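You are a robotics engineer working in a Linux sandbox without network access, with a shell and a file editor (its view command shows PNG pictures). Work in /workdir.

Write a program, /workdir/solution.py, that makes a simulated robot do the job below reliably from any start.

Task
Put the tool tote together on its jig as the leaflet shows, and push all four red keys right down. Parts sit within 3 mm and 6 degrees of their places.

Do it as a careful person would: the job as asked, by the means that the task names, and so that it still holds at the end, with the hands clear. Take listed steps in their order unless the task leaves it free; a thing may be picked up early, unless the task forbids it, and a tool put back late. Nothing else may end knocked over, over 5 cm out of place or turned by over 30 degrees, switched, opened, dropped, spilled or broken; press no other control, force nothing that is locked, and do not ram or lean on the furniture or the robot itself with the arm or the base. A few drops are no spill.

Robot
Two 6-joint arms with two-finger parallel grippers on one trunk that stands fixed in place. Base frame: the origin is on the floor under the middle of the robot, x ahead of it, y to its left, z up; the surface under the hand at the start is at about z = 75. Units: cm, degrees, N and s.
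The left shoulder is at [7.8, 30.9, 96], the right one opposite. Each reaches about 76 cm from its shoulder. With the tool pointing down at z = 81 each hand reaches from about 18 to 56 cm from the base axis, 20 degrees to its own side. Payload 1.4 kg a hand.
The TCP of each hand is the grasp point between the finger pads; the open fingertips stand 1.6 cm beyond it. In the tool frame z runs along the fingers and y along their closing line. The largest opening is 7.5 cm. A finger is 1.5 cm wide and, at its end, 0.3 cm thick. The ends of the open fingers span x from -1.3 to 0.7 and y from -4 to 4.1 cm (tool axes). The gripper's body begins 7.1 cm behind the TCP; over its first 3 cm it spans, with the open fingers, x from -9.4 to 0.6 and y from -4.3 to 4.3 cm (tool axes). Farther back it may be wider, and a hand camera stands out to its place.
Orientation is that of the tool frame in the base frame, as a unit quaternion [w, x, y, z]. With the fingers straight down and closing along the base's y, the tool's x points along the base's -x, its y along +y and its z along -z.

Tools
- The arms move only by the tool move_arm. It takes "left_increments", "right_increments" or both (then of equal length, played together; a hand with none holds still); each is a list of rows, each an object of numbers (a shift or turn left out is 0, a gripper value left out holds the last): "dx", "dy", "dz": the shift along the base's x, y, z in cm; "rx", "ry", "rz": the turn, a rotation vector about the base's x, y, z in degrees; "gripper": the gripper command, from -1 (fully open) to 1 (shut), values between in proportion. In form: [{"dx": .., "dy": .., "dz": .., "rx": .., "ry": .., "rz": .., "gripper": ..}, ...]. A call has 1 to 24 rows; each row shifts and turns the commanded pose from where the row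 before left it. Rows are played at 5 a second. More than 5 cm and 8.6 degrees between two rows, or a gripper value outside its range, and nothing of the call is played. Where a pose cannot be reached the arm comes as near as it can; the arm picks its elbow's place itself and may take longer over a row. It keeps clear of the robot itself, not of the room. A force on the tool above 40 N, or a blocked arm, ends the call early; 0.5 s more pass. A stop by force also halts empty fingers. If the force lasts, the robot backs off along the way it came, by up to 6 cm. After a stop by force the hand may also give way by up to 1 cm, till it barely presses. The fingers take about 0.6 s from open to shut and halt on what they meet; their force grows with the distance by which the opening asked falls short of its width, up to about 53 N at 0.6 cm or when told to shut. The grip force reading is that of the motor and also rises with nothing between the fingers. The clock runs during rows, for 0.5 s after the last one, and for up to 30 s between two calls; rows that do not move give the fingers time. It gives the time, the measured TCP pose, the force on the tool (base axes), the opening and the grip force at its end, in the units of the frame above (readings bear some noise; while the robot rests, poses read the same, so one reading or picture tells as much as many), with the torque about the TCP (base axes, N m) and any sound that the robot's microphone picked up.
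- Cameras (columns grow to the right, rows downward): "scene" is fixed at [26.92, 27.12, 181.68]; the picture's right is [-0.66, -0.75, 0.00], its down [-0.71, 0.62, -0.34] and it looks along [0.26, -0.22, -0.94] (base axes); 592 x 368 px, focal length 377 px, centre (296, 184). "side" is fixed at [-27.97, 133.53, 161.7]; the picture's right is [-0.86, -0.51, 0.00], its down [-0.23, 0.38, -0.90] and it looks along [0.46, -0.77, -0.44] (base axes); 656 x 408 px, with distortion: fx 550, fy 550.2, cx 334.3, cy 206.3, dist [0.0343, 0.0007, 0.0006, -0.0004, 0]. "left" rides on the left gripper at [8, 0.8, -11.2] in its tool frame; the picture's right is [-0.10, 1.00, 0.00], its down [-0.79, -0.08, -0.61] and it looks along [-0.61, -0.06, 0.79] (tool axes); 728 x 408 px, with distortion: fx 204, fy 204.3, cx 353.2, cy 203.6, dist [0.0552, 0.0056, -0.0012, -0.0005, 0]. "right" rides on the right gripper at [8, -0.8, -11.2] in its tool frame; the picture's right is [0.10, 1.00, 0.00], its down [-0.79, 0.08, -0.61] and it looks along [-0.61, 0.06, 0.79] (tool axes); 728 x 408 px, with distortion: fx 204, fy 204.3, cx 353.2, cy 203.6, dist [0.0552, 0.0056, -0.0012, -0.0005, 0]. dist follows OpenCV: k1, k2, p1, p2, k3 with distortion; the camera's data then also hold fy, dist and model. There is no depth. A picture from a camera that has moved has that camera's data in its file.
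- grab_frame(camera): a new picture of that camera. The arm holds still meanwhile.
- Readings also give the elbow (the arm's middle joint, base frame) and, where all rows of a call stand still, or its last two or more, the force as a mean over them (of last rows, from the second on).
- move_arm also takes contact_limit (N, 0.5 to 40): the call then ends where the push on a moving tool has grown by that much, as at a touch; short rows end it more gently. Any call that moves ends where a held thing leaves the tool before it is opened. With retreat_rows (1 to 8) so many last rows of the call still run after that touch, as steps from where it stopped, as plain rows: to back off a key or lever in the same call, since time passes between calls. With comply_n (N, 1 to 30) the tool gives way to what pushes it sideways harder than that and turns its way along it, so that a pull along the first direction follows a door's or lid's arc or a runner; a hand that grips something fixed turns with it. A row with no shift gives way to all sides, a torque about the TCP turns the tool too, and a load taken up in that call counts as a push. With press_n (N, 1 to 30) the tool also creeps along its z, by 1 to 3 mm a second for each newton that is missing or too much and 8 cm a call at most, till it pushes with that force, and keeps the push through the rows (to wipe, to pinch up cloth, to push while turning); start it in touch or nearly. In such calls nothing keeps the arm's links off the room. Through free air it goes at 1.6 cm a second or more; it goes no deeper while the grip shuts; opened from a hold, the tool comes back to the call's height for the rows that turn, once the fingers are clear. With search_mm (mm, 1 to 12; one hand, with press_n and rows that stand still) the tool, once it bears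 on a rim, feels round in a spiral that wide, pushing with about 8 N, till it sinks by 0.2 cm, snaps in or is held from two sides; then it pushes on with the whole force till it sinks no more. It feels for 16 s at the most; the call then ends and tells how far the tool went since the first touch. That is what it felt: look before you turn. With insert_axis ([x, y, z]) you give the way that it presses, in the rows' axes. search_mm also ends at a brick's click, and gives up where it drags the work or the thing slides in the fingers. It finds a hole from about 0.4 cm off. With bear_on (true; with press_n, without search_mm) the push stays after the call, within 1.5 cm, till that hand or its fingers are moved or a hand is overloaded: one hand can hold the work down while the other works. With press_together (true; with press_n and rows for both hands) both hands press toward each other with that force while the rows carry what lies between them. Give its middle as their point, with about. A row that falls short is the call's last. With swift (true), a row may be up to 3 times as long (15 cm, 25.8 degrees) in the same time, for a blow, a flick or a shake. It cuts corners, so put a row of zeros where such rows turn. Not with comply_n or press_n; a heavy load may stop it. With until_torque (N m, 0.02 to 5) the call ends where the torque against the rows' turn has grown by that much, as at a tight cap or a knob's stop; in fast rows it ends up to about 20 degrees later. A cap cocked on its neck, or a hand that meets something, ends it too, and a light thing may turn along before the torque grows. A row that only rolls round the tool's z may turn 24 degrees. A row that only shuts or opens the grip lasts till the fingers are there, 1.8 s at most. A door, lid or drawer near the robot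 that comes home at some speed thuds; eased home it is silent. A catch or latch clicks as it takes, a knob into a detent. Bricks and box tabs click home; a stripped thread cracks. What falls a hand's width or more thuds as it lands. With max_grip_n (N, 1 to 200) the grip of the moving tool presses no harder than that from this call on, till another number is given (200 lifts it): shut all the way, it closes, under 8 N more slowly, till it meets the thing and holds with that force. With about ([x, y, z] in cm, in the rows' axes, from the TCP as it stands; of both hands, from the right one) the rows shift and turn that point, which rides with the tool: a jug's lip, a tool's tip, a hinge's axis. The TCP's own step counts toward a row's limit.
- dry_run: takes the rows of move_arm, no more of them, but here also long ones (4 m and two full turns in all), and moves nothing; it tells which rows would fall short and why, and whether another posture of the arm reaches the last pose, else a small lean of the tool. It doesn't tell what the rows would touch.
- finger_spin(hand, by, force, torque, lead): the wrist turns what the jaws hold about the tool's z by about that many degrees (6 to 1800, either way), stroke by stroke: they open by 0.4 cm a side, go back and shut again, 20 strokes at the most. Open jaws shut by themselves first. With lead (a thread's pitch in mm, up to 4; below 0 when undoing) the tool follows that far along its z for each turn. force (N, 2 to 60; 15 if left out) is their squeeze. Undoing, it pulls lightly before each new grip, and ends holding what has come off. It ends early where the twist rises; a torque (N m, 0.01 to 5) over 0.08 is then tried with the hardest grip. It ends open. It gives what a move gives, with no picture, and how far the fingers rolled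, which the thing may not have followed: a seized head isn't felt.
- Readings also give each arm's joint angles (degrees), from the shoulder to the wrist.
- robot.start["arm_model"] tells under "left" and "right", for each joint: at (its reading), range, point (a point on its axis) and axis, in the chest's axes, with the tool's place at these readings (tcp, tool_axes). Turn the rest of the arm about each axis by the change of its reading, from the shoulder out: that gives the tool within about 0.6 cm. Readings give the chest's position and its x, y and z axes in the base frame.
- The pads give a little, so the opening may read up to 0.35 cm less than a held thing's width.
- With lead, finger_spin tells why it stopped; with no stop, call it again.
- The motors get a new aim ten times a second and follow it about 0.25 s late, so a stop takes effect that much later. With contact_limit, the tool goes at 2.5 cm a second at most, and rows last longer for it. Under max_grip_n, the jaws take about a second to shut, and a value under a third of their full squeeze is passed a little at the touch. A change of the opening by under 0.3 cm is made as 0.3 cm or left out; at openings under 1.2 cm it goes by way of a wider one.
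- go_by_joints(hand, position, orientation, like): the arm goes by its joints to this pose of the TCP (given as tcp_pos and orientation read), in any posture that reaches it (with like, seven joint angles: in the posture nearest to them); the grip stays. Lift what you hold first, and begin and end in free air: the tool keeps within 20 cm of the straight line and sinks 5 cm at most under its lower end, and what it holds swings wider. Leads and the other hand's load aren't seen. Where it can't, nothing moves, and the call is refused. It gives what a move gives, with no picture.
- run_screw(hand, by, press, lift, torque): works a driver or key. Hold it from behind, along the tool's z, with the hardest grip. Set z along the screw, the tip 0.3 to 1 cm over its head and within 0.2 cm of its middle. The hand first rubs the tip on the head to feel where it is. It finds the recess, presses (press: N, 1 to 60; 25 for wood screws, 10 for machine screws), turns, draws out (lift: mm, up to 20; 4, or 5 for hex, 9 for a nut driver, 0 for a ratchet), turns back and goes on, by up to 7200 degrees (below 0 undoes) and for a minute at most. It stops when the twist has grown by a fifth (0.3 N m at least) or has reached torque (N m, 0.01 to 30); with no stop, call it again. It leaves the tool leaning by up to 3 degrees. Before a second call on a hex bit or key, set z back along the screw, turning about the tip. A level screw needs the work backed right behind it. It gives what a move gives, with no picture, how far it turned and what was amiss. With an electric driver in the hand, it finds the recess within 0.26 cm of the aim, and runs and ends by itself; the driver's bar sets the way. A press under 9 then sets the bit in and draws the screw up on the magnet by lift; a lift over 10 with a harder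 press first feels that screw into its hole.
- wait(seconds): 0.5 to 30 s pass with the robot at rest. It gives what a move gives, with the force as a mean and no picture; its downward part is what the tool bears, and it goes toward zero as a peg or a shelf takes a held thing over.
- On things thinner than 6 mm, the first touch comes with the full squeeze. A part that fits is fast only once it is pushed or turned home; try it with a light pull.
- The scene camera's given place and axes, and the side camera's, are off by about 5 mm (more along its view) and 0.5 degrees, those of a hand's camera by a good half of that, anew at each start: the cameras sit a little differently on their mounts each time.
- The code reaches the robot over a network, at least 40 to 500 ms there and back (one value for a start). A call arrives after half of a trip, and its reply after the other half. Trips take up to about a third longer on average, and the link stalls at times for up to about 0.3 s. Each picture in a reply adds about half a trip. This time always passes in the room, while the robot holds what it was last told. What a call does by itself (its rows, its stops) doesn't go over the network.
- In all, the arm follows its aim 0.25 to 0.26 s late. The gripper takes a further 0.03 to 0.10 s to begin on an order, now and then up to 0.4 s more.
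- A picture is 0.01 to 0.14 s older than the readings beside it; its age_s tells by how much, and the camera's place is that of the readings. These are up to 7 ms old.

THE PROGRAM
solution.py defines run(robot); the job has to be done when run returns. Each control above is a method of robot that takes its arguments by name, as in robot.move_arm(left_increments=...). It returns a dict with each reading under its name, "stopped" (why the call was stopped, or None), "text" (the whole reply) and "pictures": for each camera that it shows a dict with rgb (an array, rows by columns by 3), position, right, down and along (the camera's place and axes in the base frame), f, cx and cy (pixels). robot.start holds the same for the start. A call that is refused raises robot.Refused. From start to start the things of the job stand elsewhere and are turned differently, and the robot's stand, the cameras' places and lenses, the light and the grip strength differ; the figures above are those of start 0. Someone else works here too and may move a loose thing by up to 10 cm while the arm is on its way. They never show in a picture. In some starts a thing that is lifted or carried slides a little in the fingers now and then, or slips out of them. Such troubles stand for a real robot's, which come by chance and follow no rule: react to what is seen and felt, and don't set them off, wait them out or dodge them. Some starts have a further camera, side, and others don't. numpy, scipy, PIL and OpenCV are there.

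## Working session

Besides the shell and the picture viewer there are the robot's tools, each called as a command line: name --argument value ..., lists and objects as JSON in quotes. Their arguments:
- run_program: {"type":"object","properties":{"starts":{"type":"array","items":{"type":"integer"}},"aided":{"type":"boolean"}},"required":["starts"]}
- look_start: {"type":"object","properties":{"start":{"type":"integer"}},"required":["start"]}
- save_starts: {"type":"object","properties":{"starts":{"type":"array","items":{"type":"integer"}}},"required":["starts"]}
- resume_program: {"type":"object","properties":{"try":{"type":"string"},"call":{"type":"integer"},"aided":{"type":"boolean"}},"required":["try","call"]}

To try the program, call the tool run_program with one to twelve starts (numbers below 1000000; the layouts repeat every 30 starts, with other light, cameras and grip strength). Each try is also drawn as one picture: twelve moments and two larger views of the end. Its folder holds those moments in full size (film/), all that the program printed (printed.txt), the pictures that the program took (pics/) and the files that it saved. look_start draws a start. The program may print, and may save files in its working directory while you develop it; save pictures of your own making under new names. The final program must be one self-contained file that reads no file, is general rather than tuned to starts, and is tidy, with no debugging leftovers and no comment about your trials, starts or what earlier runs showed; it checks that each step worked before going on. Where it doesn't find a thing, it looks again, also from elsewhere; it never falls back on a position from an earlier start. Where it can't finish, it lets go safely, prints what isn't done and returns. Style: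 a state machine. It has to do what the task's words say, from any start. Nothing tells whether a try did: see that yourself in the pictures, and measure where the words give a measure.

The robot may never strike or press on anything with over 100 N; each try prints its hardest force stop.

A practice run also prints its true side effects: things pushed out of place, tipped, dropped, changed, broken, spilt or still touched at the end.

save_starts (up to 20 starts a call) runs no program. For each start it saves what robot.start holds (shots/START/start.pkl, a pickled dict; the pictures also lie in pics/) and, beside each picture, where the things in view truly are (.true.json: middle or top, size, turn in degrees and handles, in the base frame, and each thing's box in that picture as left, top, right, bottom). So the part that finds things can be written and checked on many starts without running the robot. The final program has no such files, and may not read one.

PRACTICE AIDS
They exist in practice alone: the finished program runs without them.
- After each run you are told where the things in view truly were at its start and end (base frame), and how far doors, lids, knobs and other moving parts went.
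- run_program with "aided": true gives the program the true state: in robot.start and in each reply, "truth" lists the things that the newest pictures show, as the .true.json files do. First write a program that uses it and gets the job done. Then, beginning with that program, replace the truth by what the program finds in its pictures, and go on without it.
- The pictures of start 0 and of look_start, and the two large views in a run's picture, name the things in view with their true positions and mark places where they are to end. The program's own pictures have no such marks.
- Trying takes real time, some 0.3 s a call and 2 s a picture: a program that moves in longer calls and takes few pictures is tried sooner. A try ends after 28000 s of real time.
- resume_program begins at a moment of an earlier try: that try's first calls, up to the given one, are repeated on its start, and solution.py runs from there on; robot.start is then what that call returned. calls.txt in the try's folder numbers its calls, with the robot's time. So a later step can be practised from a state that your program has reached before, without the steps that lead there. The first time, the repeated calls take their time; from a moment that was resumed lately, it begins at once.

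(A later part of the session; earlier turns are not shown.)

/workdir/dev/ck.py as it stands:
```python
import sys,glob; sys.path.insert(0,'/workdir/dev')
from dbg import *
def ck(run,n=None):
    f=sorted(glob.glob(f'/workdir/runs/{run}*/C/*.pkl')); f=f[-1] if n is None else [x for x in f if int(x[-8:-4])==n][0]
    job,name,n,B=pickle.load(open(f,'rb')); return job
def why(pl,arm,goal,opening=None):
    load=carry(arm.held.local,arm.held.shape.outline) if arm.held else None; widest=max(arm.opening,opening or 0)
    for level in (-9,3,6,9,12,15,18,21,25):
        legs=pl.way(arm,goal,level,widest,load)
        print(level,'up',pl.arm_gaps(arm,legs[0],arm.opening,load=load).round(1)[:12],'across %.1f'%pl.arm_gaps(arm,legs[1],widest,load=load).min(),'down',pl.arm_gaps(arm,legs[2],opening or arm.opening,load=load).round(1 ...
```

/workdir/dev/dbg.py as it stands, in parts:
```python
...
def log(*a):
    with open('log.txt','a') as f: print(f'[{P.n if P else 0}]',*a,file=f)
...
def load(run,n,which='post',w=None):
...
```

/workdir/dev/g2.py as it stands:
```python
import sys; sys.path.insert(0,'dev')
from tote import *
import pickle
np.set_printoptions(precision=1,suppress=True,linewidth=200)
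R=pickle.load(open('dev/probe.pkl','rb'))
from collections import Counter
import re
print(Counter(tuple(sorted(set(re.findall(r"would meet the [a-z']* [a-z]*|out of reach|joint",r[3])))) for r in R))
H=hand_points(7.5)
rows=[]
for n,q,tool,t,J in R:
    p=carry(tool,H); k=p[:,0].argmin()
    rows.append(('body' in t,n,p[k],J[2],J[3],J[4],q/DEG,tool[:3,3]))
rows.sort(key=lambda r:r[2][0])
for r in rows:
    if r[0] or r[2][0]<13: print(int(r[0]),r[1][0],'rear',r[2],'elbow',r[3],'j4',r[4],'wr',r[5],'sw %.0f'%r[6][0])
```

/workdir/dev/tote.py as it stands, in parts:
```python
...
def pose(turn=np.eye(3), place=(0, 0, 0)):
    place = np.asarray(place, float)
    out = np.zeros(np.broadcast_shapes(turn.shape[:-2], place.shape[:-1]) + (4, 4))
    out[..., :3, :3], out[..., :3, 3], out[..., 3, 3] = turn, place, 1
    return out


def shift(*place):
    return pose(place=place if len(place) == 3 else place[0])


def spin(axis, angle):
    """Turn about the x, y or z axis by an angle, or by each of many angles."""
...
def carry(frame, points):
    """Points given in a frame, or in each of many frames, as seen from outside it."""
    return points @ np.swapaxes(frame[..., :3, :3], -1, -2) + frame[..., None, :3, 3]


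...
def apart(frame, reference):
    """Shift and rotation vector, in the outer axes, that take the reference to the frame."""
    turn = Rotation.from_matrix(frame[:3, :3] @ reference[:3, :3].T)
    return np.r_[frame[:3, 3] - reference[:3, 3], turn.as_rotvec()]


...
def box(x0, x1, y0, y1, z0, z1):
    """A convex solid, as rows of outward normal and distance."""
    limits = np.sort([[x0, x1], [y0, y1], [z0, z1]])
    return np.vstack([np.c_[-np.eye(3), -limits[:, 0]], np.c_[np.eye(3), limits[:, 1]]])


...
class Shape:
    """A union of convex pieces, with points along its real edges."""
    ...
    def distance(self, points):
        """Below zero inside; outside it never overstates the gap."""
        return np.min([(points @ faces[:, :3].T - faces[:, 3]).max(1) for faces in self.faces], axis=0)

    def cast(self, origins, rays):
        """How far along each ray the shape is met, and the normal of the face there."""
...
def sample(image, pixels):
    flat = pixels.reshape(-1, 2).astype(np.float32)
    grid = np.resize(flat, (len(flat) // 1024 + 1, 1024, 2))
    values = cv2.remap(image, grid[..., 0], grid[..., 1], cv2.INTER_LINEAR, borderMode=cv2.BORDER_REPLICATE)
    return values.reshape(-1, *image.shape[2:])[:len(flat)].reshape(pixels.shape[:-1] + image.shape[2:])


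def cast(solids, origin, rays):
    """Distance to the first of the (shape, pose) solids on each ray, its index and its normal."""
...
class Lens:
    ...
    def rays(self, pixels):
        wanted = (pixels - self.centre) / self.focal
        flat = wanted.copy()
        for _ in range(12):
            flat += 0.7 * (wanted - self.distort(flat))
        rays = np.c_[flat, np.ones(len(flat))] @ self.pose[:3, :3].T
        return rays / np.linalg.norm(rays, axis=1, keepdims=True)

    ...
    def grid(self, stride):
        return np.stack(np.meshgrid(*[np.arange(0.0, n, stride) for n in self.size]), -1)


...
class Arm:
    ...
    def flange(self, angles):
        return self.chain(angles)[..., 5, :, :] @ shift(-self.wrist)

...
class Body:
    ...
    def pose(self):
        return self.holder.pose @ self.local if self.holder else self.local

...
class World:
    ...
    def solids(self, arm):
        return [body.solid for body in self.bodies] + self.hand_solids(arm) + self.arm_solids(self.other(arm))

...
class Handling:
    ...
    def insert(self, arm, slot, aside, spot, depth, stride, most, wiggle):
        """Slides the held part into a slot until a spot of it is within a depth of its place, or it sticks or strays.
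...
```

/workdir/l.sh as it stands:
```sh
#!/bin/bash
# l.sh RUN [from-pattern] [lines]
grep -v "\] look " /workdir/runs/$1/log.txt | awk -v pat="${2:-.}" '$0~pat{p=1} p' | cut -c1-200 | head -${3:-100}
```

```bash
cd /workdir && cat >> dev/g2.py <<'E'
print('----')
for X1 in (13,14,15,16):
  for Z1 in (84,85,86,87):
    s=Shape([box(-30,X1,-30,30,0,Z1)],'black',50)
    g=np.array([s.distance(carry(tool,H)).min() for n,q,tool,t,J in R]); b=np.array(['body' in r[3] for r in R])
    th=g[b].max(); print(X1,Z1,'max gap of refused %.1f'%th,np.sort(g[b])[-4:],'accepted below that',(g[~b]<th).sum())
E
python dev/g2.py | sed -n '/----/,$p'; python dev/ov.py 030_start28 17 19 21 24; ./l.sh 030_start28 . 40; grep "look" runs/030_start28/log.txt | head -12 | cut -c1-150
```

```text
----
13 84 max gap of refused 2.3 [1.3 1.6 1.6 2.3] accepted below that 5
13 85 max gap of refused 2.3 [0.9 1.1 1.6 2.3] accepted below that 11
13 86 max gap of refused 2.3 [0.2 0.3 1.6 2.3] accepted below that 12
13 87 max gap of refused 2.3 [0.2 0.3 1.6 2.3] accepted below that 13
14 84 max gap of refused 1.3 [1.  1.1 1.3 1.3] accepted below that 2
14 85 max gap of refused 1.3 [0.3 0.6 0.6 1.3] accepted below that 5
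14 86 max gap of refused 1.3 [-0.1  0.1  0.6  1.3] accepted below that 11
14 87 max gap of refused 1.3 [-0.8 -0.7  0.6  1.3] accepted below that 12
15 84 max gap of refused 1.1 [0.5 1.  1.  1.1] accepted below that 4
15 85 max gap of refused 0.3 [0.  0.1 0.3 0.3] accepted below that 1
15 86 max gap of refused 0.3 [-0.7 -0.4 -0.4  0.3] accepted below that 4
15 87 max gap of refused 0.3 [-1.1 -0.9 -0.4  0.3] accepted below that 10
16 84 max gap of refused 1.1 [0.5 1.  1.  1.1] accepted below that 7
16 85 max gap of refused 0.1 [-0.5  0.   0.   0.1] accepted below that 3
16 86 max gap of refused -0.7 [-1.  -0.9 -0.7 -0.7] accepted below that 1
16 87 max gap of refused -0.7 [-1.7 -1.4 -1.4 -0.7] accepted below that 4
[0] == find_jig bottom t=0 (0.00 0.00 0.00 | 0.0 0.0 0.0) true(0.0 0.0 2.6 y-90 t0) est-true(0.00 0.00 0.05)
[3] == survey bottom t=6 (0.00 0.00 0.00 | 0.0 0.0 0.0) 
[5]  travel r (-9.00 -26.00 19.00) miss (0.17 0.02 -0.17 | -0.1 -0.4 0.3) room 23
[8]  travel r (-9.00 -12.00 18.00) miss (0.19 -0.17 -0.08 | 0.0 -0.2 0.0) room 31
[11]  travel r (-22.85 -48.01 27.07) miss (-0.08 0.13 0.06 | 0.2 0.4 -0.5) room 6
[13]  travel l (-9.00 15.00 19.00) miss (-0.14 0.13 -0.26 | -0.0 0.2 -0.3) room 23
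[16]  travel l (-9.00 35.00 19.00) miss (0.40 0.21 0.09 | 0.1 -0.4 0.6) room 22
[18]  find key (-5.16 37.22 0.70) [0. 1. 0.] yaw 122 true(-5.2 37.2 0.7 y123 t90) est-true(0.04 0.02 -0.00)
[20]  travel l (-4.00 26.00 19.00) miss (-0.02 -0.07 0.18 | 0.0 -0.1 -0.0) room 22
[21]  find handle (11.66 42.68 0.30) [0.7  0.44 0.56] yaw -167 true(-1.7 42.6 0.8 y-1 t0) est-true(13.36 0.08 -0.50)
[21]  find key (-4.10 24.13 0.68) [ 0.    1.   -0.02] yaw 113 true(-4.1 24.2 0.7 y114 t90) est-true(-0.00 -0.07 -0.02)
[23]  travel l (-7.00 19.00 18.00) miss (0.03 -0.04 0.31 | -0.3 -0.3 -0.0) room 22
[24]  find key (-15.08 26.18 0.70) [-0.01  1.   -0.  ] yaw 18 true(-15.0 26.2 0.7 y19 t90) est-true(-0.08 -0.02 0.00)
[24] == next_slot bottom t=40 (-0.01 -0.01 0.02 | -0.0 -0.1 -0.0) true(0.0 0.0 2.6 y-90 t0) est-true(-0.02 -0.01 0.07)
[24] == search left end t=40
[24] Traceback (most recent call last):
  File "/workdir/dev/dbg.py", line 124, in drive
    state=job.step(state) if hasattr(job,'step') else state()
          ~~~~~~~~^^^^^^^
  File "/workdir/dev/tote.py", line 1823, in step
    return state()
  File "/workdir/dev/tote.py", line 1878, in search
    self.hands.look_at(self.world.arms[spot[1] < -5], spots, toward, 22)
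                       ~~~~~~~~~~~~~~~^^^^^^^^^^^^^^
TypeError: list indices must be integers or slices, not numpy.bool

[6] look right fit 0.88 0.6s bottom:0.96 end:0.69 end:0.65 side:0.85 side:0.85
[9] look right fit 0.82 0.6s bottom:0.95 end:0.60 end:0.63 side:0.94 side:0.70 divider:1.00 divider:0.81
[14] look left fit 0.49 0.6s bottom:0.63 end:0.50 end:0.48 side:0.39 side:0.24 divider:0.84 divider:0.57
[17] look left fit 0.50 0.5s bottom:0.53 end:0.85 end:0.63 divider:0.90 divider:0.72
[18] look left fit 0.48 0.2s bottom:0.53 end:0.55 end:0.65 divider:0.93 divider:0.76
[21] look left fit 0.61 0.3s bottom:0.62 end:0.49 divider:0.89 divider:0.80
[24] look left fit 0.55 0.3s bottom:0.67 end:0.57 end:0.61 divider:0.74 divider:0.81 handle:0.01 key:0.80 key:0.90
    self.hands.look_at(self.world.arms[spot[1] < -5], spots, toward, 22)
```

View /workdir/v/a.png

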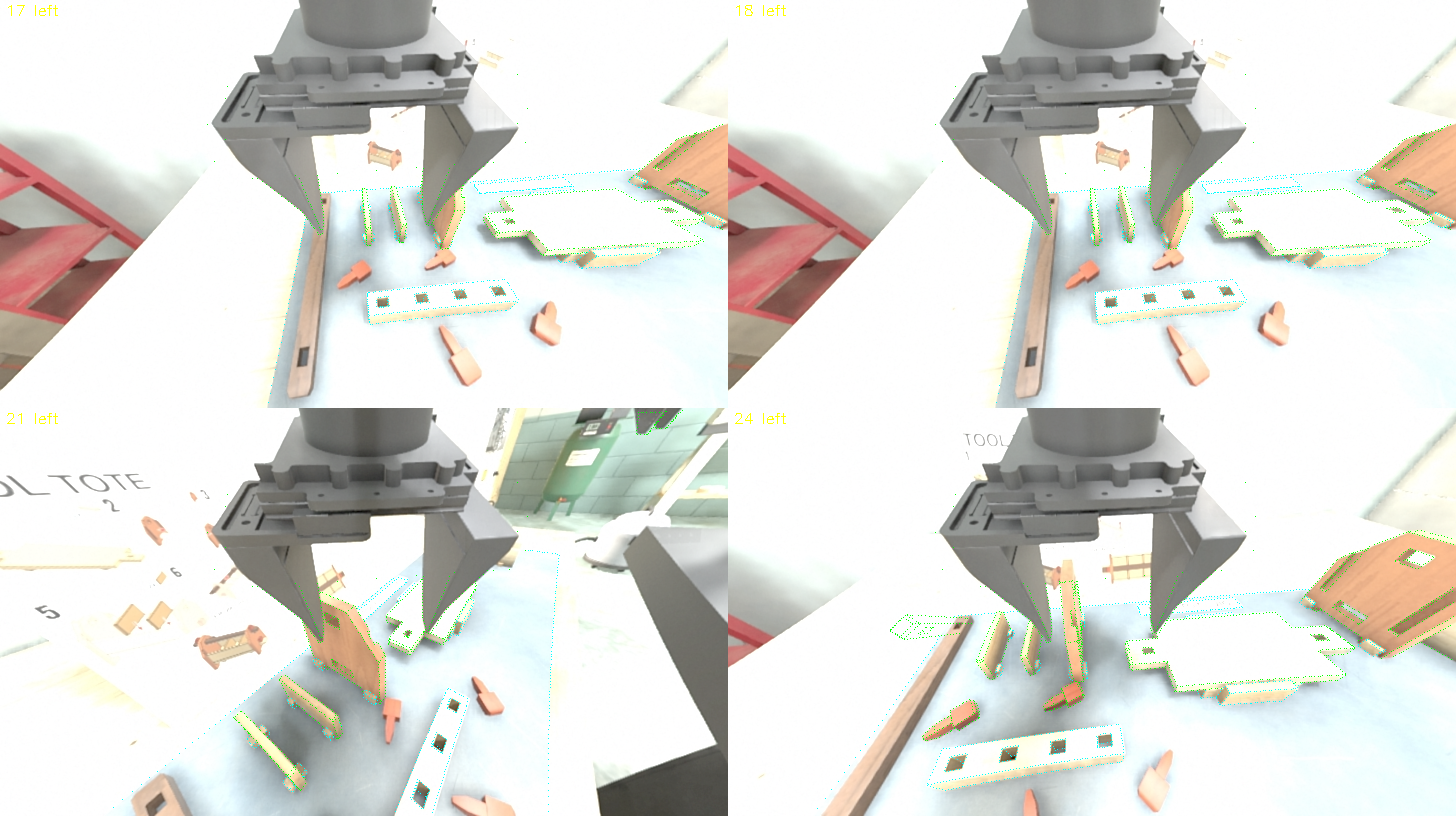

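save_starts --starts '[30,31,32,33,34,35,36,37,38,39,40,41,42,43,44,45,46,47,48,49]'

```text
shots/30: start.pkl, pics/000_scene.true.json, pics/000_right.true.json, pics/000_left.true.json, pics/000_side.true.json
shots/31: start.pkl, pics/000_scene.true.json, pics/000_right.true.json, pics/000_left.true.json, pics/000_side.true.json
shots/32: start.pkl, pics/000_scene.true.json, pics/000_right.true.json, pics/000_left.true.json, pics/000_side.true.json
shots/33: start.pkl, pics/000_scene.true.json, pics/000_right.true.json, pics/000_left.true.json, pics/000_side.true.json
shots/34: start.pkl, pics/000_scene.true.json, pics/000_right.true.json, pics/000_left.true.json, pics/000_side.true.json
shots/35: start.pkl, pics/000_scene.true.json, pics/000_right.true.json, pics/000_left.true.json, pics/000_side.true.json
shots/36: start.pkl, pics/000_scene.true.json, pics/000_right.true.json, pics/000_left.true.json, pics/000_side.true.json
shots/37: start.pkl, pics/000_scene.true.json, pics/000_right.true.json, pics/000_left.true.json, pics/000_side.true.json
shots/38: start.pkl, pics/000_scene.true.json, pics/000_right.true.json, pics/000_left.true.json, pics/000_side.true.json
shots/39: start.pkl, pics/000_scene.true.json, pics/000_right.true.json, pics/000_left.true.json, pics/000_side.true.json
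shots/40: start.pkl, pics/000_scene.true.json, pics/000_right.true.json, pics/000_left.true.json, pics/000_side.true.json
shots/41: start.pkl, pics/000_scene.true.json, pics/000_right.true.json, pics/000_left.true.json, pics/000_side.true.json
shots/42: start.pkl, pics/000_scene.true.json, pics/000_right.true.json, pics/000_left.true.json, pics/000_side.true.json
shots/43: start.pkl, pics/000_scene.true.json, pics/000_right.true.json, pics/000_left.true.json, pics/000_side.true.json
shots/44: start.pkl, pics/000_scene.true.json, pics/000_right.true.json, pics/000_left.true.json, pics/000_side.true.json
shots/45: start.pkl, pics/000_scene.true.json, pics/000_right.true.json, pics/000_left.true.json, pics/000_side.true.json
shots/46: start.pkl, pics/000_scene.true.json, pics/000_right.true.json, pics/000_left.true.json, pics/000_side.true.json
shots/47: start.pkl, pics/000_scene.true.json, pics/000_right.true.json, pics/000_left.true.json, pics/000_side.true.json
shots/48: start.pkl, pics/000_scene.true.json, pics/000_right.true.json, pics/000_left.true.json, pics/000_side.true.json
shots/49: start.pkl, pics/000_scene.true.json, pics/000_right.true.json, pics/000_left.true.json, pics/000_side.true.json
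```

save_starts --starts '[50,51,52,53,54,55,56,57,58,59,60,61,62,63,64,65,66,67,68,69]'

```text
shots/50: start.pkl, pics/000_scene.true.json, pics/000_right.true.json, pics/000_left.true.json, pics/000_side.true.json
shots/51: start.pkl, pics/000_scene.true.json, pics/000_right.true.json, pics/000_left.true.json, pics/000_side.true.json
shots/52: start.pkl, pics/000_scene.true.json, pics/000_right.true.json, pics/000_left.true.json, pics/000_side.true.json
shots/53: start.pkl, pics/000_scene.true.json, pics/000_right.true.json, pics/000_left.true.json, pics/000_side.true.json
shots/54: start.pkl, pics/000_scene.true.json, pics/000_right.true.json, pics/000_left.true.json, pics/000_side.true.json
shots/55: start.pkl, pics/000_scene.true.json, pics/000_right.true.json, pics/000_left.true.json, pics/000_side.true.json
shots/56: start.pkl, pics/000_scene.true.json, pics/000_right.true.json, pics/000_left.true.json, pics/000_side.true.json
shots/57: start.pkl, pics/000_scene.true.json, pics/000_right.true.json, pics/000_left.true.json, pics/000_side.true.json
shots/58: start.pkl, pics/000_scene.true.json, pics/000_right.true.json, pics/000_left.true.json, pics/000_side.true.json
shots/59: start.pkl, pics/000_scene.true.json, pics/000_right.true.json, pics/000_left.true.json, pics/000_side.true.json
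shots/60: start.pkl, pics/000_scene.true.json, pics/000_right.true.json, pics/000_left.true.json, pics/000_side.true.json
shots/61: start.pkl, pics/000_scene.true.json, pics/000_right.true.json, pics/000_left.true.json, pics/000_side.true.json
shots/62: start.pkl, pics/000_scene.true.json, pics/000_right.true.json, pics/000_left.true.json, pics/000_side.true.json
shots/63: start.pkl, pics/000_scene.true.json, pics/000_right.true.json, pics/000_left.true.json, pics/000_side.true.json
shots/64: start.pkl, pics/000_scene.true.json, pics/000_right.true.json, pics/000_left.true.json, pics/000_side.true.json
shots/65: start.pkl, pics/000_scene.true.json, pics/000_right.true.json, pics/000_left.true.json, pics/000_side.true.json
shots/66: start.pkl, pics/000_scene.true.json, pics/000_right.true.json, pics/000_left.true.json, pics/000_side.true.json
shots/67: start.pkl, pics/000_scene.true.json, pics/000_right.true.json, pics/000_left.true.json, pics/000_side.true.json
shots/68: start.pkl, pics/000_scene.true.json, pics/000_right.true.json, pics/000_left.true.json, pics/000_side.true.json
shots/69: start.pkl, pics/000_scene.true.json, pics/000_right.true.json, pics/000_left.true.json, pics/000_side.true.json
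```

save_starts --starts '[70,71,72,73,74,75,76,77,78,79,80,81,82,83,84,85,86,87,88,89]'

```text
shots/70: start.pkl, pics/000_scene.true.json, pics/000_right.true.json, pics/000_left.true.json, pics/000_side.true.json
shots/71: start.pkl, pics/000_scene.true.json, pics/000_right.true.json, pics/000_left.true.json, pics/000_side.true.json
shots/72: start.pkl, pics/000_scene.true.json, pics/000_right.true.json, pics/000_left.true.json, pics/000_side.true.json
shots/73: start.pkl, pics/000_scene.true.json, pics/000_right.true.json, pics/000_left.true.json, pics/000_side.true.json
shots/74: start.pkl, pics/000_scene.true.json, pics/000_right.true.json, pics/000_left.true.json, pics/000_side.true.json
shots/75: start.pkl, pics/000_scene.true.json, pics/000_right.true.json, pics/000_left.true.json, pics/000_side.true.json
shots/76: start.pkl, pics/000_scene.true.json, pics/000_right.true.json, pics/000_left.true.json, pics/000_side.true.json
shots/77: start.pkl, pics/000_scene.true.json, pics/000_right.true.json, pics/000_left.true.json, pics/000_side.true.json
shots/78: start.pkl, pics/000_scene.true.json, pics/000_right.true.json, pics/000_left.true.json, pics/000_side.true.json
shots/79: start.pkl, pics/000_scene.true.json, pics/000_right.true.json, pics/000_left.true.json, pics/000_side.true.json
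shots/80: start.pkl, pics/000_scene.true.json, pics/000_right.true.json, pics/000_left.true.json, pics/000_side.true.json
shots/81: start.pkl, pics/000_scene.true.json, pics/000_right.true.json, pics/000_left.true.json, pics/000_side.true.json
shots/82: start.pkl, pics/000_scene.true.json, pics/000_right.true.json, pics/000_left.true.json, pics/000_side.true.json
shots/83: start.pkl, pics/000_scene.true.json, pics/000_right.true.json, pics/000_left.true.json, pics/000_side.true.json
shots/84: start.pkl, pics/000_scene.true.json, pics/000_right.true.json, pics/000_left.true.json, pics/000_side.true.json
shots/85: start.pkl, pics/000_scene.true.json, pics/000_right.true.json, pics/000_left.true.json, pics/000_side.true.json
shots/86: start.pkl, pics/000_scene.true.json, pics/000_right.true.json, pics/000_left.true.json, pics/000_side.true.json
shots/87: start.pkl, pics/000_scene.true.json, pics/000_right.true.json, pics/000_left.true.json, pics/000_side.true.json
shots/88: start.pkl, pics/000_scene.true.json, pics/000_right.true.json, pics/000_left.true.json, pics/000_side.true.json
shots/89: start.pkl, pics/000_scene.true.json, pics/000_right.true.json, pics/000_left.true.json, pics/000_side.true.json
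```

```bash
cd /workdir && cat > dev/g3.py <<'E'
import pickle,numpy as np,cv2
rows=[];th=[]
for i in range(90):
    s=pickle.load(open(f'shots/{i}/start.pkl','rb'))
    for c in ('left','right'):
        im=s['pictures'][c]['rgb']; low=im[:200]
        rows.append(((low.min(2)>=250).mean(),low.mean(),i,c,im))
rows.sort(key=lambda r:-r[0])
print([(r[2],r[3][0],round(r[0],2)) for r in rows[:30]])
print(np.percentile([r[1] for r in rows],[0,5,25,50,75,95,100]))
dark=sorted(rows,key=lambda r:r[1])[:6]
ims=[]
for r in rows[:14]+dark:
    im=cv2.resize(r[4][::-1,::-1,::-1],None,fx=.5,fy=.5,interpolation=cv2.INTER_AREA).copy(); cv2.putText(im,f'{r[2]} {r[3]}',(5,15),0,.5,(0,0,255),1); ims.append(im)
cv2.imwrite('v/a.png',np.vstack([np.hstack(ims[i:i+4]) for i in range(0,20,4)]))
E
python dev/g3.py
```

```text
[(28, 'l', np.float64(0.19)), (66, 'r', np.float64(0.02)), (75, 'l', np.float64(0.01)), (86, 'l', np.float64(0.0)), (56, 'l', np.float64(0.0)), (25, 'l', np.float64(0.0)), (26, 'l', np.float64(0.0)), (70, 'l', np.float64(0.0)), (32, 'l', np.float64(0.0)), (72, 'l', np.float64(0.0)), (55, 'l', np.float64(0.0)), (19, 'l', np.float64(0.0)), (66, 'l', np.float64(0.0)), (12, 'r', np.float64(0.0)), (63, 'l', np.float64(0.0)), (51, 'l', np.float64(0.0)), (44, 'l', np.float64(0.0)), (12, 'l', np.float64(0.0)), (10, 'l', np.float64(0.0)), (42, 'l', np.float64(0.0)), (50, 'r', np.float64(0.0)), (86, 'r', np.float64(0.0)), (45, 'l', np.float64(0.0)), (70, 'r', np.float64(0.0)), (81, 'r', np.float64(0.0)), (49, 'l', np.float64(0.0)), (88, 'r', np.float64(0.0)), (63, 'r', np.float64(0.0)), (87, 'l', np.float64(0.0)), (72, 'r', np.float64(0.0))]
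[ 67.19769002  77.8593679   90.69486435 103.02341461 115.57680231
 130.24283322 187.67249542]
```

View /workdir/v/a.png

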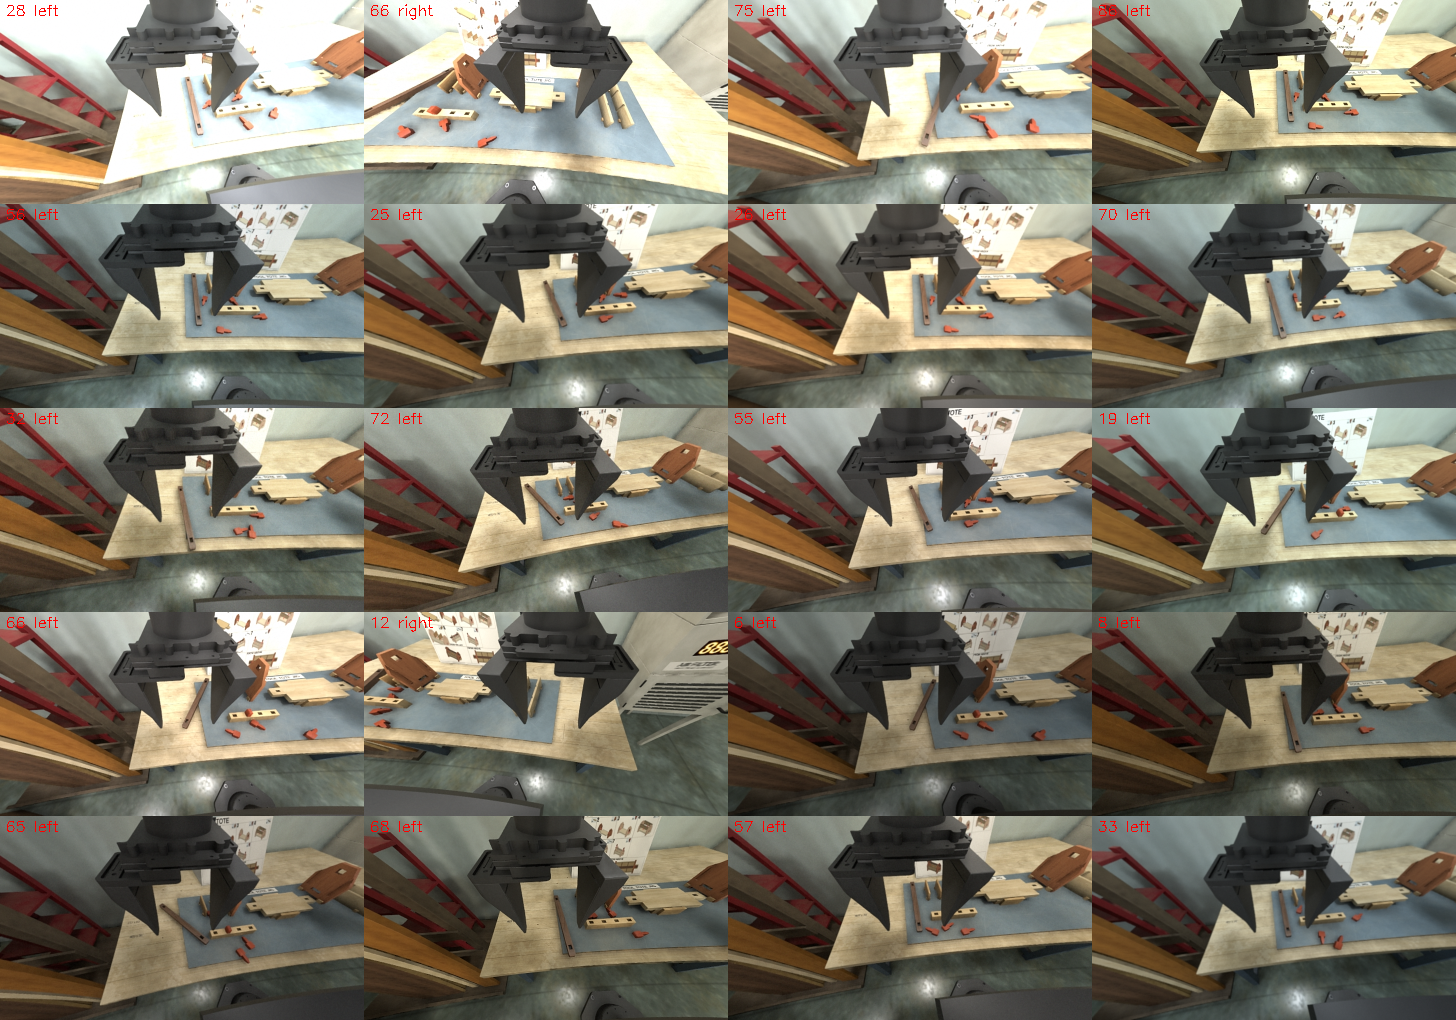

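```bash
cd /workdir && cat > dev/g4.py <<'E'
import sys; sys.path.insert(0,'dev')
from ck import *
import glob
np.set_printoptions(precision=2,suppress=True,linewidth=200)
def stats(run,ns,fix=None):
    D={}
    for n in ns:
        w,arm,v,d=load('runs/'+run,n)
        if fix: fix(w)
        px=v.grid(2).reshape(-1,2); so=w.solids(arm); wh=cast(so,v.pose[:3,3],v.rays(px))[1].reshape(v.grid(2).shape[:2])
        for i,(sh,_) in enumerate(so[:len(w.bodies)]):
            m=cv2.erode((wh==i).astype(np.uint8),np.ones((3,3)))>0
            D.setdefault(sh.material,[]).append(sample(v.smooth,v.grid(2)[m])-12 if m.any() else np.zeros((0,3)))
    print(run,arm.name,'tint',arm.tint)
    for k in ('blue','pine','cherry','red','walnut'):
        if k not in D: continue
        a=np.vstack(D[k]); t=np.log(a+12)@TO_TONE
        for lo,hi in ((0,70),(70,120),(120,170),(170,220),(220,248),(248,256)):
            m=(a.max(1)>=lo)&(a.max(1)<hi)
            if m.sum()>15: print('  ',k,(lo,hi),m.sum(),np.median(a[m],0).round(),'rg',np.percentile(t[m,0],[10,50,90]),'gb',np.percentile(t[m,1],[10,50,90]))
def fix(w):
    def put(p,T): p.known=True; p.local=T; p.holder=None
    put(w.parts[7],shift(-1.7,42.6,.8)@spin('z',-1*DEG))
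    w2=load('runs/030_start28',24)[0]
    for p,q in zip(w.parts[8:11],w2.parts[8:11]): put(p,q.local)
stats('030_start28',(14,17,21,24),fix)
stats('030_start7',(24,))
E
OMP_NUM_THREADS=1 python dev/g4.py
```

```text
030_start28 left tint [ 0.04 -0.  ]
   blue (70, 120) 722 [ 95. 101. 102.] rg [-0.09 -0.07 -0.05] gb [-0.02  0.01  0.04]
   blue (120, 170) 3690 [139. 150. 151.] rg [-0.09 -0.07 -0.05] gb [-0.03 -0.01  0.01]
   blue (170, 220) 8094 [174. 189. 193.] rg [-0.11 -0.08 -0.05] gb [-0.04 -0.02  0.01]
   blue (220, 248) 5802 [209. 228. 236.] rg [-0.11 -0.09 -0.05] gb [-0.04 -0.03 -0.  ]
   blue (248, 256) 46439 [246. 255. 255.] rg [-0.1  -0.03  0.  ] gb [-0.01 -0.    0.  ]
   pine (70, 120) 217 [109.  93.  66.] rg [0.09 0.14 0.19] gb [0.18 0.29 0.38]
   pine (120, 170) 692 [145. 125.  92.] rg [0.08 0.14 0.18] gb [0.21 0.27 0.33]
   pine (170, 220) 804 [196. 169. 124.] rg [0.06 0.13 0.2 ] gb [0.19 0.28 0.35]
   pine (220, 248) 848 [238. 213. 163.] rg [0.01 0.1  0.2 ] gb [0.09 0.25 0.35]
   pine (248, 256) 11785 [255. 255. 254.] rg [-0.    0.    0.01] gb [-0.    0.    0.19]
   cherry (120, 170) 421 [154. 100.  69.] rg [0.35 0.39 0.41] gb [0.3  0.32 0.35]
   cherry (170, 220) 1934 [198. 134.  94.] rg [0.34 0.36 0.38] gb [0.3  0.32 0.36]
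   cherry (220, 248) 2633 [237. 159. 112.] rg [0.36 0.37 0.38] gb [0.31 0.33 0.34]
   cherry (248, 256) 1356 [254. 189. 133.] rg [0.03 0.28 0.38] gb [0.24 0.33 0.35]
   red (70, 120) 21 [112.  55.  42.] rg [0.52 0.57 0.63] gb [0.16 0.21 0.26]
   red (120, 170) 89 [143.  72.  55.] rg [0.55 0.6  0.65] gb [0.19 0.24 0.3 ]
   red (170, 220) 80 [204. 107.  78.] rg [0.47 0.58 0.64] gb [0.21 0.27 0.32]
   red (220, 248) 109 [237. 123.  88.] rg [0.45 0.6  0.68] gb [0.22 0.29 0.36]
   red (248, 256) 471 [255. 163. 121.] rg [0.3  0.42 0.57] gb [0.24 0.29 0.34]
   walnut (70, 120) 668 [111.  91.  75.] rg [0.15 0.18 0.19] gb [0.14 0.16 0.18]
   walnut (120, 170) 382 [145. 126. 105.] rg [0.07 0.18 0.2 ] gb [0.07 0.16 0.19]
   walnut (170, 220) 836 [205. 170. 142.] rg [0.14 0.18 0.21] gb [0.12 0.16 0.19]
   walnut (220, 248) 1046 [235. 190. 157.] rg [0.18 0.2  0.22] gb [0.15 0.18 0.2 ]
   walnut (248, 256) 244 [251. 203. 169.] rg [0.19 0.2  0.22] gb [0.16 0.18 0.19]
030_start7 left tint [0.04 0.01]
   blue (0, 70) 705 [60. 62. 60.] rg [-0.05 -0.03 -0.02] gb [0.02 0.04 0.05]
   blue (70, 120) 7366 [ 99. 105. 103.] rg [-0.07 -0.06 -0.01] gb [-0.    0.01  0.05]
   blue (120, 170) 11422 [123. 131. 129.] rg [-0.08 -0.06 -0.04] gb [-0.    0.01  0.03]
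   pine (0, 70) 249 [55. 43. 28.] rg [0.14 0.22 0.26] gb [0.26 0.35 0.48]
   pine (70, 120) 621 [105.  85.  58.] rg [0.14 0.18 0.26] gb [0.27 0.33 0.41]
   pine (120, 170) 548 [142. 119.  84.] rg [0.13 0.17 0.22] gb [0.26 0.32 0.38]
   pine (170, 220) 3406 [207. 179. 135.] rg [0.13 0.14 0.17] gb [0.24 0.26 0.33]
   pine (220, 248) 473 [225. 197. 150.] rg [0.12 0.13 0.16] gb [0.23 0.25 0.28]
   cherry (70, 120) 1052 [103.  65.  42.] rg [0.39 0.42 0.45] gb [0.33 0.37 0.39]
   cherry (120, 170) 2000 [131.  81.  51.] rg [0.41 0.43 0.44] gb [0.35 0.39 0.4 ]
   cherry (170, 220) 20 [191. 130.  91.] rg [0.35 0.35 0.37] gb [0.3  0.32 0.34]
   red (70, 120) 99 [103.  48.  31.] rg [0.61 0.66 0.69] gb [0.28 0.32 0.35]
   walnut (0, 70) 248 [66. 48. 34.] rg [0.25 0.26 0.29] gb [0.24 0.25 0.31]
   walnut (70, 120) 1086 [97. 72. 54.] rg [0.25 0.27 0.3 ] gb [0.23 0.26 0.32]
```

```bash
cd /workdir && ./l.sh 030_start5 "== fetch right end" 60 | cut -c1-220; cat dev/sl.py; python dev/sl.py 0[23] 2>/dev/null | head -40
```

```text
[73] == fetch right end t=90
[77]  travel l (-22.46 51.52 26.89) miss (0.01 0.19 0.17 | -0.1 -0.1 0.3) room 6
[81]  travel r (1.76 -22.21 17.65) miss (-0.04 0.08 -0.30 | -0.0 0.3 -0.1) room 55
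[82]  confirm end (5.02 -22.23 -0.01) true(5.0 -22.2 7.3 y-90 t0) est-true(0.01 -0.03 -0.01)
[83]  slide r  to (1.77 -22.22 17.65) miss (0.02 0.01 0.11 | 0.2 -0.1 0.0) F [1. 0. 1.]
[84]  slide r  to (3.75 -22.22 9.90) miss (-0.14 0.01 0.07 | -0.0 -0.3 0.0) F [0. 0. 1.]
[85]  confirm end (5.01 -22.21 -0.01) true(5.0 -22.2 7.3 y-90 t0) est-true(0.00 -0.01 -0.01)
[86]  slide r  to (3.75 -22.22 9.90) miss (-0.05 -0.07 0.12 | -0.1 -0.1 -0.3) F [ 6.  0. -2.]
[87]  slide r  to (3.75 -22.22 9.90) miss (0.13 0.13 0.09 | -0.0 -0.3 0.3) F [-5. -0.  0.]
[88]  slide r  to (3.75 -22.22 9.90) miss (-0.20 -0.04 -0.21 | 0.1 0.5 -0.1) F [-1. -1. -1.]
[89]  grip r 0 -> 1.36
[89]  took right end merit 1.00 open 3.6 []
[90]  slide r  to (4.00 -22.20 12.33) miss (0.09 -0.02 0.14 | 0.1 0.1 0.0) F [ 0.  0. -2.]
[91]  watch end at (4.88 -11.37 2.04 | -0.3 -0.0 0.2) inhand (0.33 0.02 0.04 | 0.1 0.6 0.0) true(4.9 -22.1 9.3 y-90 t0) est-true(0.01 -0.01 0.04)
[91] == carry_over right end t=112
[95]  travel r (-0.98 -16.39 12.53) miss (-1.43 -0.35 -2.60 | -1.3 4.0 -0.1) room 59
[95] == fit_end right end t=117
[99]  travel l (-4.52 -0.37 19.38) miss (-0.19 -0.02 0.04 | 0.2 -0.2 -0.1) room 48
[99]  observer (-6.82 12.80 17.78)
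[100]  recapture left end False 0.07
[101]  watch end at (1.73 -5.01 4.97 | 1.2 -2.6 0.4) inhand (0.35 0.02 0.04 | 0.1 1.6 -0.3) true(0.7 -15.9 7.3 y-90 t1) est-true(0.73 -0.02 4.96)
[102]  slide r  to (-0.99 -16.38 10.54) miss (-2.30 -0.59 -4.34 | -1.6 7.7 0.3) F [-7. -2. 15.]
[103]  slide r  to (-0.99 -16.38 10.54) miss (-2.28 -0.62 -4.30 | -1.7 7.6 0.3) F [-8. -2. 18.]
[104]  slide r  to (-0.99 -16.38 10.54) miss (-2.30 -0.59 -4.26 | -1.9 7.9 0.3) F [-7. -1. 20.]
[105]  slide r  to (-0.99 -16.38 10.54) miss (-2.32 -0.56 -4.12 | -2.0 8.3 0.5) F [-9. -1. 21.]
[106]  slide r  to (-0.99 -16.38 10.54) miss (-2.31 -0.47 -3.79 | -2.0 8.0 0.5) F [-11.  -2.  19.]
[107]  recapture left end False 0.09
[108]  watch end at (4.00 -4.85 5.04 | 2.0 -8.8 -0.4) inhand (0.40 0.01 0.08 | -0.0 1.7 -0.5) true(2.0 -15.8 7.3 y-90 t1) est-true(0.97 -0.04 4.94)
[109]  slide r  to (-0.97 -16.38 10.60) miss (-2.71 -0.57 -4.25 | -2.2 9.1 0.3) F [-12.  -3.  24.]
[110]  slide r  to (-0.97 -16.38 10.60) miss (-2.73 -0.49 -4.20 | -2.4 9.3 0.4) F [-10.  -4.  26.]
[111]  slide r  to (-0.97 -16.38 10.60) miss (-2.81 -0.65 -4.05 | -2.1 9.4 0.3) F [-10.  -3.  27.]
[112]  slide r  to (-0.97 -16.38 10.60) miss (-2.72 -0.65 -3.89 | -1.9 9.2 0.1) F [-11.  -4.  27.]
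[113]  slide r  to (-0.97 -16.38 10.60) miss (-2.78 -0.53 -3.79 | -1.9 9.2 0.3) F [-13.  -3.  31.]
[114]  recapture left end False 0.10
[115]  watch end at (4.89 -4.77 5.07 | 1.9 -9.9 -0.2) inhand (0.41 0.01 0.10 | -0.0 1.8 -0.7) true(2.7 -15.7 7.3 y-90 t1) est-true(1.07 0.00 4.96)
[116]  slide r  to (-0.98 -16.38 10.62) miss (-3.36 -0.62 -4.26 | -2.4 10.5 0.3) F [-11.  -3.  30.]
[117]  slide r  to (-0.98 -16.38 10.62) miss (-3.36 -0.88 -4.21 | -2.5 10.5 0.2) F [-10.  -5.  35.]
[118] !! stopped in row 5 (right hand): the arm was blocked; the commanded pose is now the measured one ["right joints allow a turn about the tool's z of: [100.0, -140.0]", 'stops so far: 1', 'stopped
[118] ## right end, fit_end: the right arm was stopped: stopped in row 5 (right hand): the arm was blocked; the commanded pose is now the measured one
[118] == recover right end t=147
[119]  recapture left end False 0.03
[120]  watch end at (5.56 -4.86 5.11 | 1.8 -11.3 -0.4) inhand (0.47 0.01 0.07 | -0.1 2.0 -0.9) true(3.3 -15.8 7.3 y-90 t1) est-true(1.01 0.05 4.96)
[120] == carry_over right end t=147
[123]  travel l (-22.61 51.62 26.94) miss (-0.17 0.02 -0.15 | -0.5 0.0 0.3) room 6
[126] !! stopped in row 3 (right hand): the arm was blocked; the commanded pose is now the measured one ["right joints allow a turn about the tool's z of: [100.0, -140.0]", 'stops so far: 2', 'stopped
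[126] ## right end, carry_over: the right arm was stopped: stopped in row 3 (right hand): the arm was blocked; the commanded pose is now the measured one
[126] == recover right end t=159
[127]  watch end at (4.03 -5.06 4.89 | 1.4 -5.4 -1.4) inhand (0.47 0.01 0.08 | 0.0 1.9 -1.0) true(2.7 -16.0 7.4 y-91 t0) est-true(0.76 0.12 4.76)
[127] == carry_over right end t=159
[130] !! stopped in row 2 (right hand): the arm was blocked; the commanded pose is now the measured one ["right joints allow a turn about the tool's z of: [100.0, -140.0]", 'stops so far: 3', 'stopped
[130] ## right end, carry_over: the right arm was stopped: stopped in row 2 (right hand): the arm was blocked; the commanded pose is now the measured one
[130] == recover right end t=162
[131]  watch end at (2.89 -5.10 4.91 | 0.9 -3.5 -1.0) inhand (0.47 0.01 0.08 | 0.0 1.9 -1.1) true(1.7 -15.9 7.4 y-91 t1) est-true(0.86 0.06 4.79)
[131] == relay right end t=162
[135] !! stopped in row 2 (right hand): the force on the tool passed its limit at 54 N (the readings are from after the stop); the commanded pose is now the measured one ["right joints allow a turn ab
[135] ## right end, relay: the right arm was stopped: stopped in row 2 (right hand): the force on the tool passed its limit at 54 N (the readings are from after the stop); the commanded pose is now th
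[135] == recover right end t=167
[136]  watch end at (-10.82 -3.32 4.70 | -1.0 -4.1 -1.9) inhand (0.47 0.01 0.08 | 0.1 2.0 -1.0) true(-11.9 -14.0 7.3 y-93 t2) est-true(0.68 0.17 4.68)
[136] == relay right end t=167
[138] !! stopped in row 4 (right hand): the force on the tool passed its limit at 52 N (the readings are from after the stop); the commanded pose is now the measured one ["right joints allow a turn ab
"""sl.py runprefix...: slides seen in the logs (in-hand change or est-true jumps)"""
import sys,glob,re,numpy as np
for pre in sys.argv[1:]:
  for f in sorted(glob.glob(f'/workdir/runs/{pre}*/log.txt')):
    last=None; out=[]
    for l in open(f):
        if ' took ' in l: last=np.zeros(6); le=0
        if ' watch ' in l and last is not None:
            h=np.array([float(x) for x in re.search(r'inhand \((.*?)\)',l)[1].replace('|','').split()])
            m=re.search(r'est-true\((.*?)\)',l); e=np.linalg.norm([float(x) for x in m[1].split()]) if m else 0
            if np.abs(h-last)[:3].max()>.35 or np.abs(h-last)[3:].max()>3 or (e>.4 and le<=.4): out.append('%s %s d%s e%.1f'%(l.split()[0],l.split()[2],(h-last).round(1).tolist(),e))
            last=h; le=e
        if 'slipped' in l or 'left the tool' in l or 'hud' in l: out.append(l.strip()[:150])
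    print(f.split('/')[-2],*out[:12],sep='\n   ')
020_start0
021_start0
022_start1
   [235] key d[-0.4, -0.0, 0.1, 0.0, 1.2, -0.1] e0.2
   [242] key d[-0.0, 0.0, 0.1, 0.0, -0.3, 0.0] e0.4
   [246] key d[-0.1, 0.0, 0.4, 0.0, 2.4, 0.0] e0.8
   [353] side d[-0.0, -0.0, -0.1, -0.3, 0.1, 0.1] e0.5
   [377] side d[-0.2, 0.0, 0.4, 0.1, 0.3, -0.3] e0.2
022_start2
   [258] key d[-0.2, 0.0, 0.4, 0.1, 0.1, -0.1] e0.4
   [261] key d[-0.0, -0.0, 0.1, 0.0, -0.2, 0.0] e0.5
022_start25
   [32] key d[-0.4, -0.0, -0.2, -0.0, -2.9, -0.0] e0.1
   [175] key d[-0.3, 0.0, 0.4, -0.0, -1.6, -0.2] e0.5
   [264] key d[-0.2, 0.0, -0.0, -0.0, 3.5, 0.0] e0.2
   [275] key d[-0.1, 0.0, 0.4, 0.0, 0.5, 0.0] e0.6
   [283] key d[-0.0, 0.0, 0.0, -0.0, -4.8, 0.0] e0.6
   [344] side d[-0.5, -0.0, -0.3, 0.3, -0.2, -0.2] e0.4
022_start3
   [523] handle d[-0.4, -0.0, 0.0, 0.0, 1.1, 0.1] e0.1
024_start1
   [568] side d[-0.2, -0.0, -0.4, -0.2, -0.6, -0.4] e0.3
024_start2
   [713] key d[-0.8, -0.0, 0.0, 0.2, -2.0, -0.5] e0.1
024_start25
   [38] key d[-0.1, 0.0, 0.0, -0.0, -0.4, 0.0] e0.6
024_start3
   [221] key d[-0.4, 0.0, -0.2, 0.0, 6.7, -0.2] e0.3
   [688] handle d[0.4, -0.0, 0.0, -0.6, 0.5, -0.0] e0.2
   [809] key d[1.0, -0.0, -0.2, -0.0, 2.1, -0.1] e0.2
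026_start1
027_start1
028_start1
029_start1
030_start10
   [386] side d[-0.2, -0.0, -0.2, 0.5, 3.9, 0.2] e0.3
   [819] handle d[0.5, -0.0, 0.1, -0.1, -0.3, -0.3] e0.1
   [1080] key d[0.0, 0.0, 0.0, 0.1, 0.0, 0.0] e0.4
030_start13
030_start21
```

```bash
cd /workdir && cat > dev/g1.py <<'E'
import sys; sys.path.insert(0,'dev')
from ck import *
import pickle,glob
for fn in sorted(glob.glob('runs/0[23][04]*/K.pkl')):
    f=open(fn,'rb'); D={}; lag=[]
    while True:
        try: k=pickle.load(f)
        except EOFError: break
        if len(k)<10: continue
        key=(k[7],bool(k[8] and k[8][0])); D[key]=min(D.get(key,999),round(k[1][2]/DEG))
        if not key[1]: lag.append(np.abs(k[1]-k[9][-1])/DEG)
    if lag: print(fn[5:-6],{f'{a}{"T" if b else ""}':v for (a,b),v in D.items() if v<45},np.max(lag,0),np.percentile(lag,99,axis=0))
E
OMP_NUM_THREADS=1 python dev/g1.py
```

```text
020_start0 {'None': 11} [0.28 2.62 4.11 0.9  0.34 0.38] [0.28 2.47 3.91 0.87 0.33 0.37]
024_start1 {'None': 13, 'key': 13, 'divider': 14} [0.79 2.3  2.4  2.83 2.66 1.39] [0.66 1.45 1.74 1.68 0.95 0.86]
024_start2 {'None': 10, 'key': 38, 'NoneT': 41, 'side': 22, 'sideT': 37, 'divider': 19, 'dividerT': 44} [1.65 2.06 5.2  9.47 4.92 1.82] [0.55 1.33 2.87 2.7  0.58 0.67]
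024_start25 {'None': 11, 'key': 10} [0.43 1.85 4.83 2.63 0.55 0.78] [0.37 1.72 4.49 2.39 0.5  0.61]
024_start3 {'None': 10, 'key': 41, 'NoneT': 43, 'side': 15, 'sideT': 33, 'divider': 12, 'handle': 36, 'handleT': 29} [ 2.93  8.63 17.77  8.53  7.09  3.2 ] [1.12 3.03 5.62 7.58 4.68 1.76]
030_start10 {'None': 11, 'key': 14, 'side': 9, 'sideT': 23, 'divider': 12} [ 0.78  2.46  4.21 10.75  1.15  1.07] [0.67 2.01 3.29 5.71 0.8  0.68]
030_start13 {'None': 9, 'key': 13, 'keyT': 42, 'NoneT': 41, 'side': 10, 'sideT': 22, 'divider': 15, 'dividerT': 42} [0.51 2.68 5.84 3.02 0.6  0.75] [0.42 1.27 2.31 1.61 0.53 0.5 ]
030_start21 {'None': 8, 'key': 13, 'side': 13} [0.54 2.76 6.62 3.55 2.23 0.94] [0.52 1.84 4.52 2.12 1.24 0.82]
030_start28 {} [0.38 0.45 0.91 0.72 0.27 0.55] [0.37 0.44 0.9  0.71 0.27 0.54]
030_start5 {} [0.67 4.67 4.42 8.3  7.25 2.75] [0.6  4.54 4.29 8.17 5.27 2.32]
030_start7 {'None': 15, 'divider': 22} [1.2  1.   2.63 1.15 0.82 1.05] [0.59 0.83 1.3  0.99 0.74 0.85]
```

```bash
cd /workdir && cat > dev/g1.py <<'E'
import sys; sys.path.insert(0,'dev')
from ck import *
import pickle,glob
j=ck('030_start7'); A={a.name:a for a in j.world.arms}
for fn in sorted(glob.glob('runs/0[23][04]*/K.pkl')):
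    f=open(fn,'rb'); lag=[]; n=0
    while True:
        try: k=pickle.load(f)
        except EOFError: break
        n+=1
        if len(k)<10 or (k[8] and k[8][0]): continue
        d=apart(A[k[0]].flange(k[1]),A[k[0]].flange(k[9][-1])); lag.append((np.linalg.norm(d[:3]),np.linalg.norm(d[3:])/DEG,n,k[0][0],k[7],round(k[1][2]/DEG),k[3].round().tolist(),len(k[9])))
    lag.sort(key=lambda r:-r[0]); print(fn[5:-6]); 
    for r in lag[:4]:
        if r[0]>1.1: print('    %.1f %.1f'%r[:2],*r[2:])
E
OMP_NUM_THREADS=1 python dev/g1.py
```

```text
020_start0
024_start1
    2.3 2.9 261 r side 78 [3.0, 1.0, 9.0] 4
    2.0 4.6 183 r side 67 [-2.0, -1.0, 0.0] 4
024_start2
    5.1 12.2 370 l None 11 [-12.0, -2.0, -3.0] 13
    3.1 6.1 368 l None 13 [7.0, 1.0, -1.0] 24
    1.4 3.4 338 l None 16 [-8.0, 1.0, -5.0] 8
    1.4 3.0 376 l None 79 [-1.0, 0.0, 2.0] 2
024_start25
    1.1 0.9 119 l None 41 [-3.0, -1.0, -4.0] 9
024_start3
    2.6 4.8 410 l None 34 [-2.0, -0.0, 1.0] 8
    2.4 6.5 452 l None 33 [-2.0, 4.0, -2.0] 34
    2.0 4.8 415 l None 96 [3.0, -1.0, 1.0] 36
    2.0 5.9 453 l None 41 [3.0, -6.0, 2.0] 18
030_start10
    4.9 11.6 287 l None 11 [-4.0, 4.0, -6.0] 30
    4.7 10.8 105 l key 14 [5.0, -0.0, -1.0] 91
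    3.2 7.1 260 l divider 12 [2.0, 0.0, -3.0] 13
    3.1 7.2 166 l None 12 [-6.0, 8.0, -5.0] 6
030_start13
030_start21
    2.7 3.7 165 r side 38 [9.0, 0.0, 5.0] 7
    2.5 3.1 193 r side 39 [2.0, -1.0, 6.0] 7
    1.4 1.8 195 r side 35 [0.0, -0.0, -2.0] 8
    1.2 1.7 167 r side 35 [9.0, 1.0, 2.0] 8
030_start28
030_start5
    7.4 17.7 73 r None 107 [0.0, 1.0, -1.0] 11
    5.6 17.7 74 r None 82 [-2.0, 3.0, -1.0] 15
    5.4 10.8 60 r end 104 [-11.0, -3.0, 30.0] 5
    5.4 10.8 61 r end 104 [-10.0, -5.0, 35.0] 5
030_start7
```

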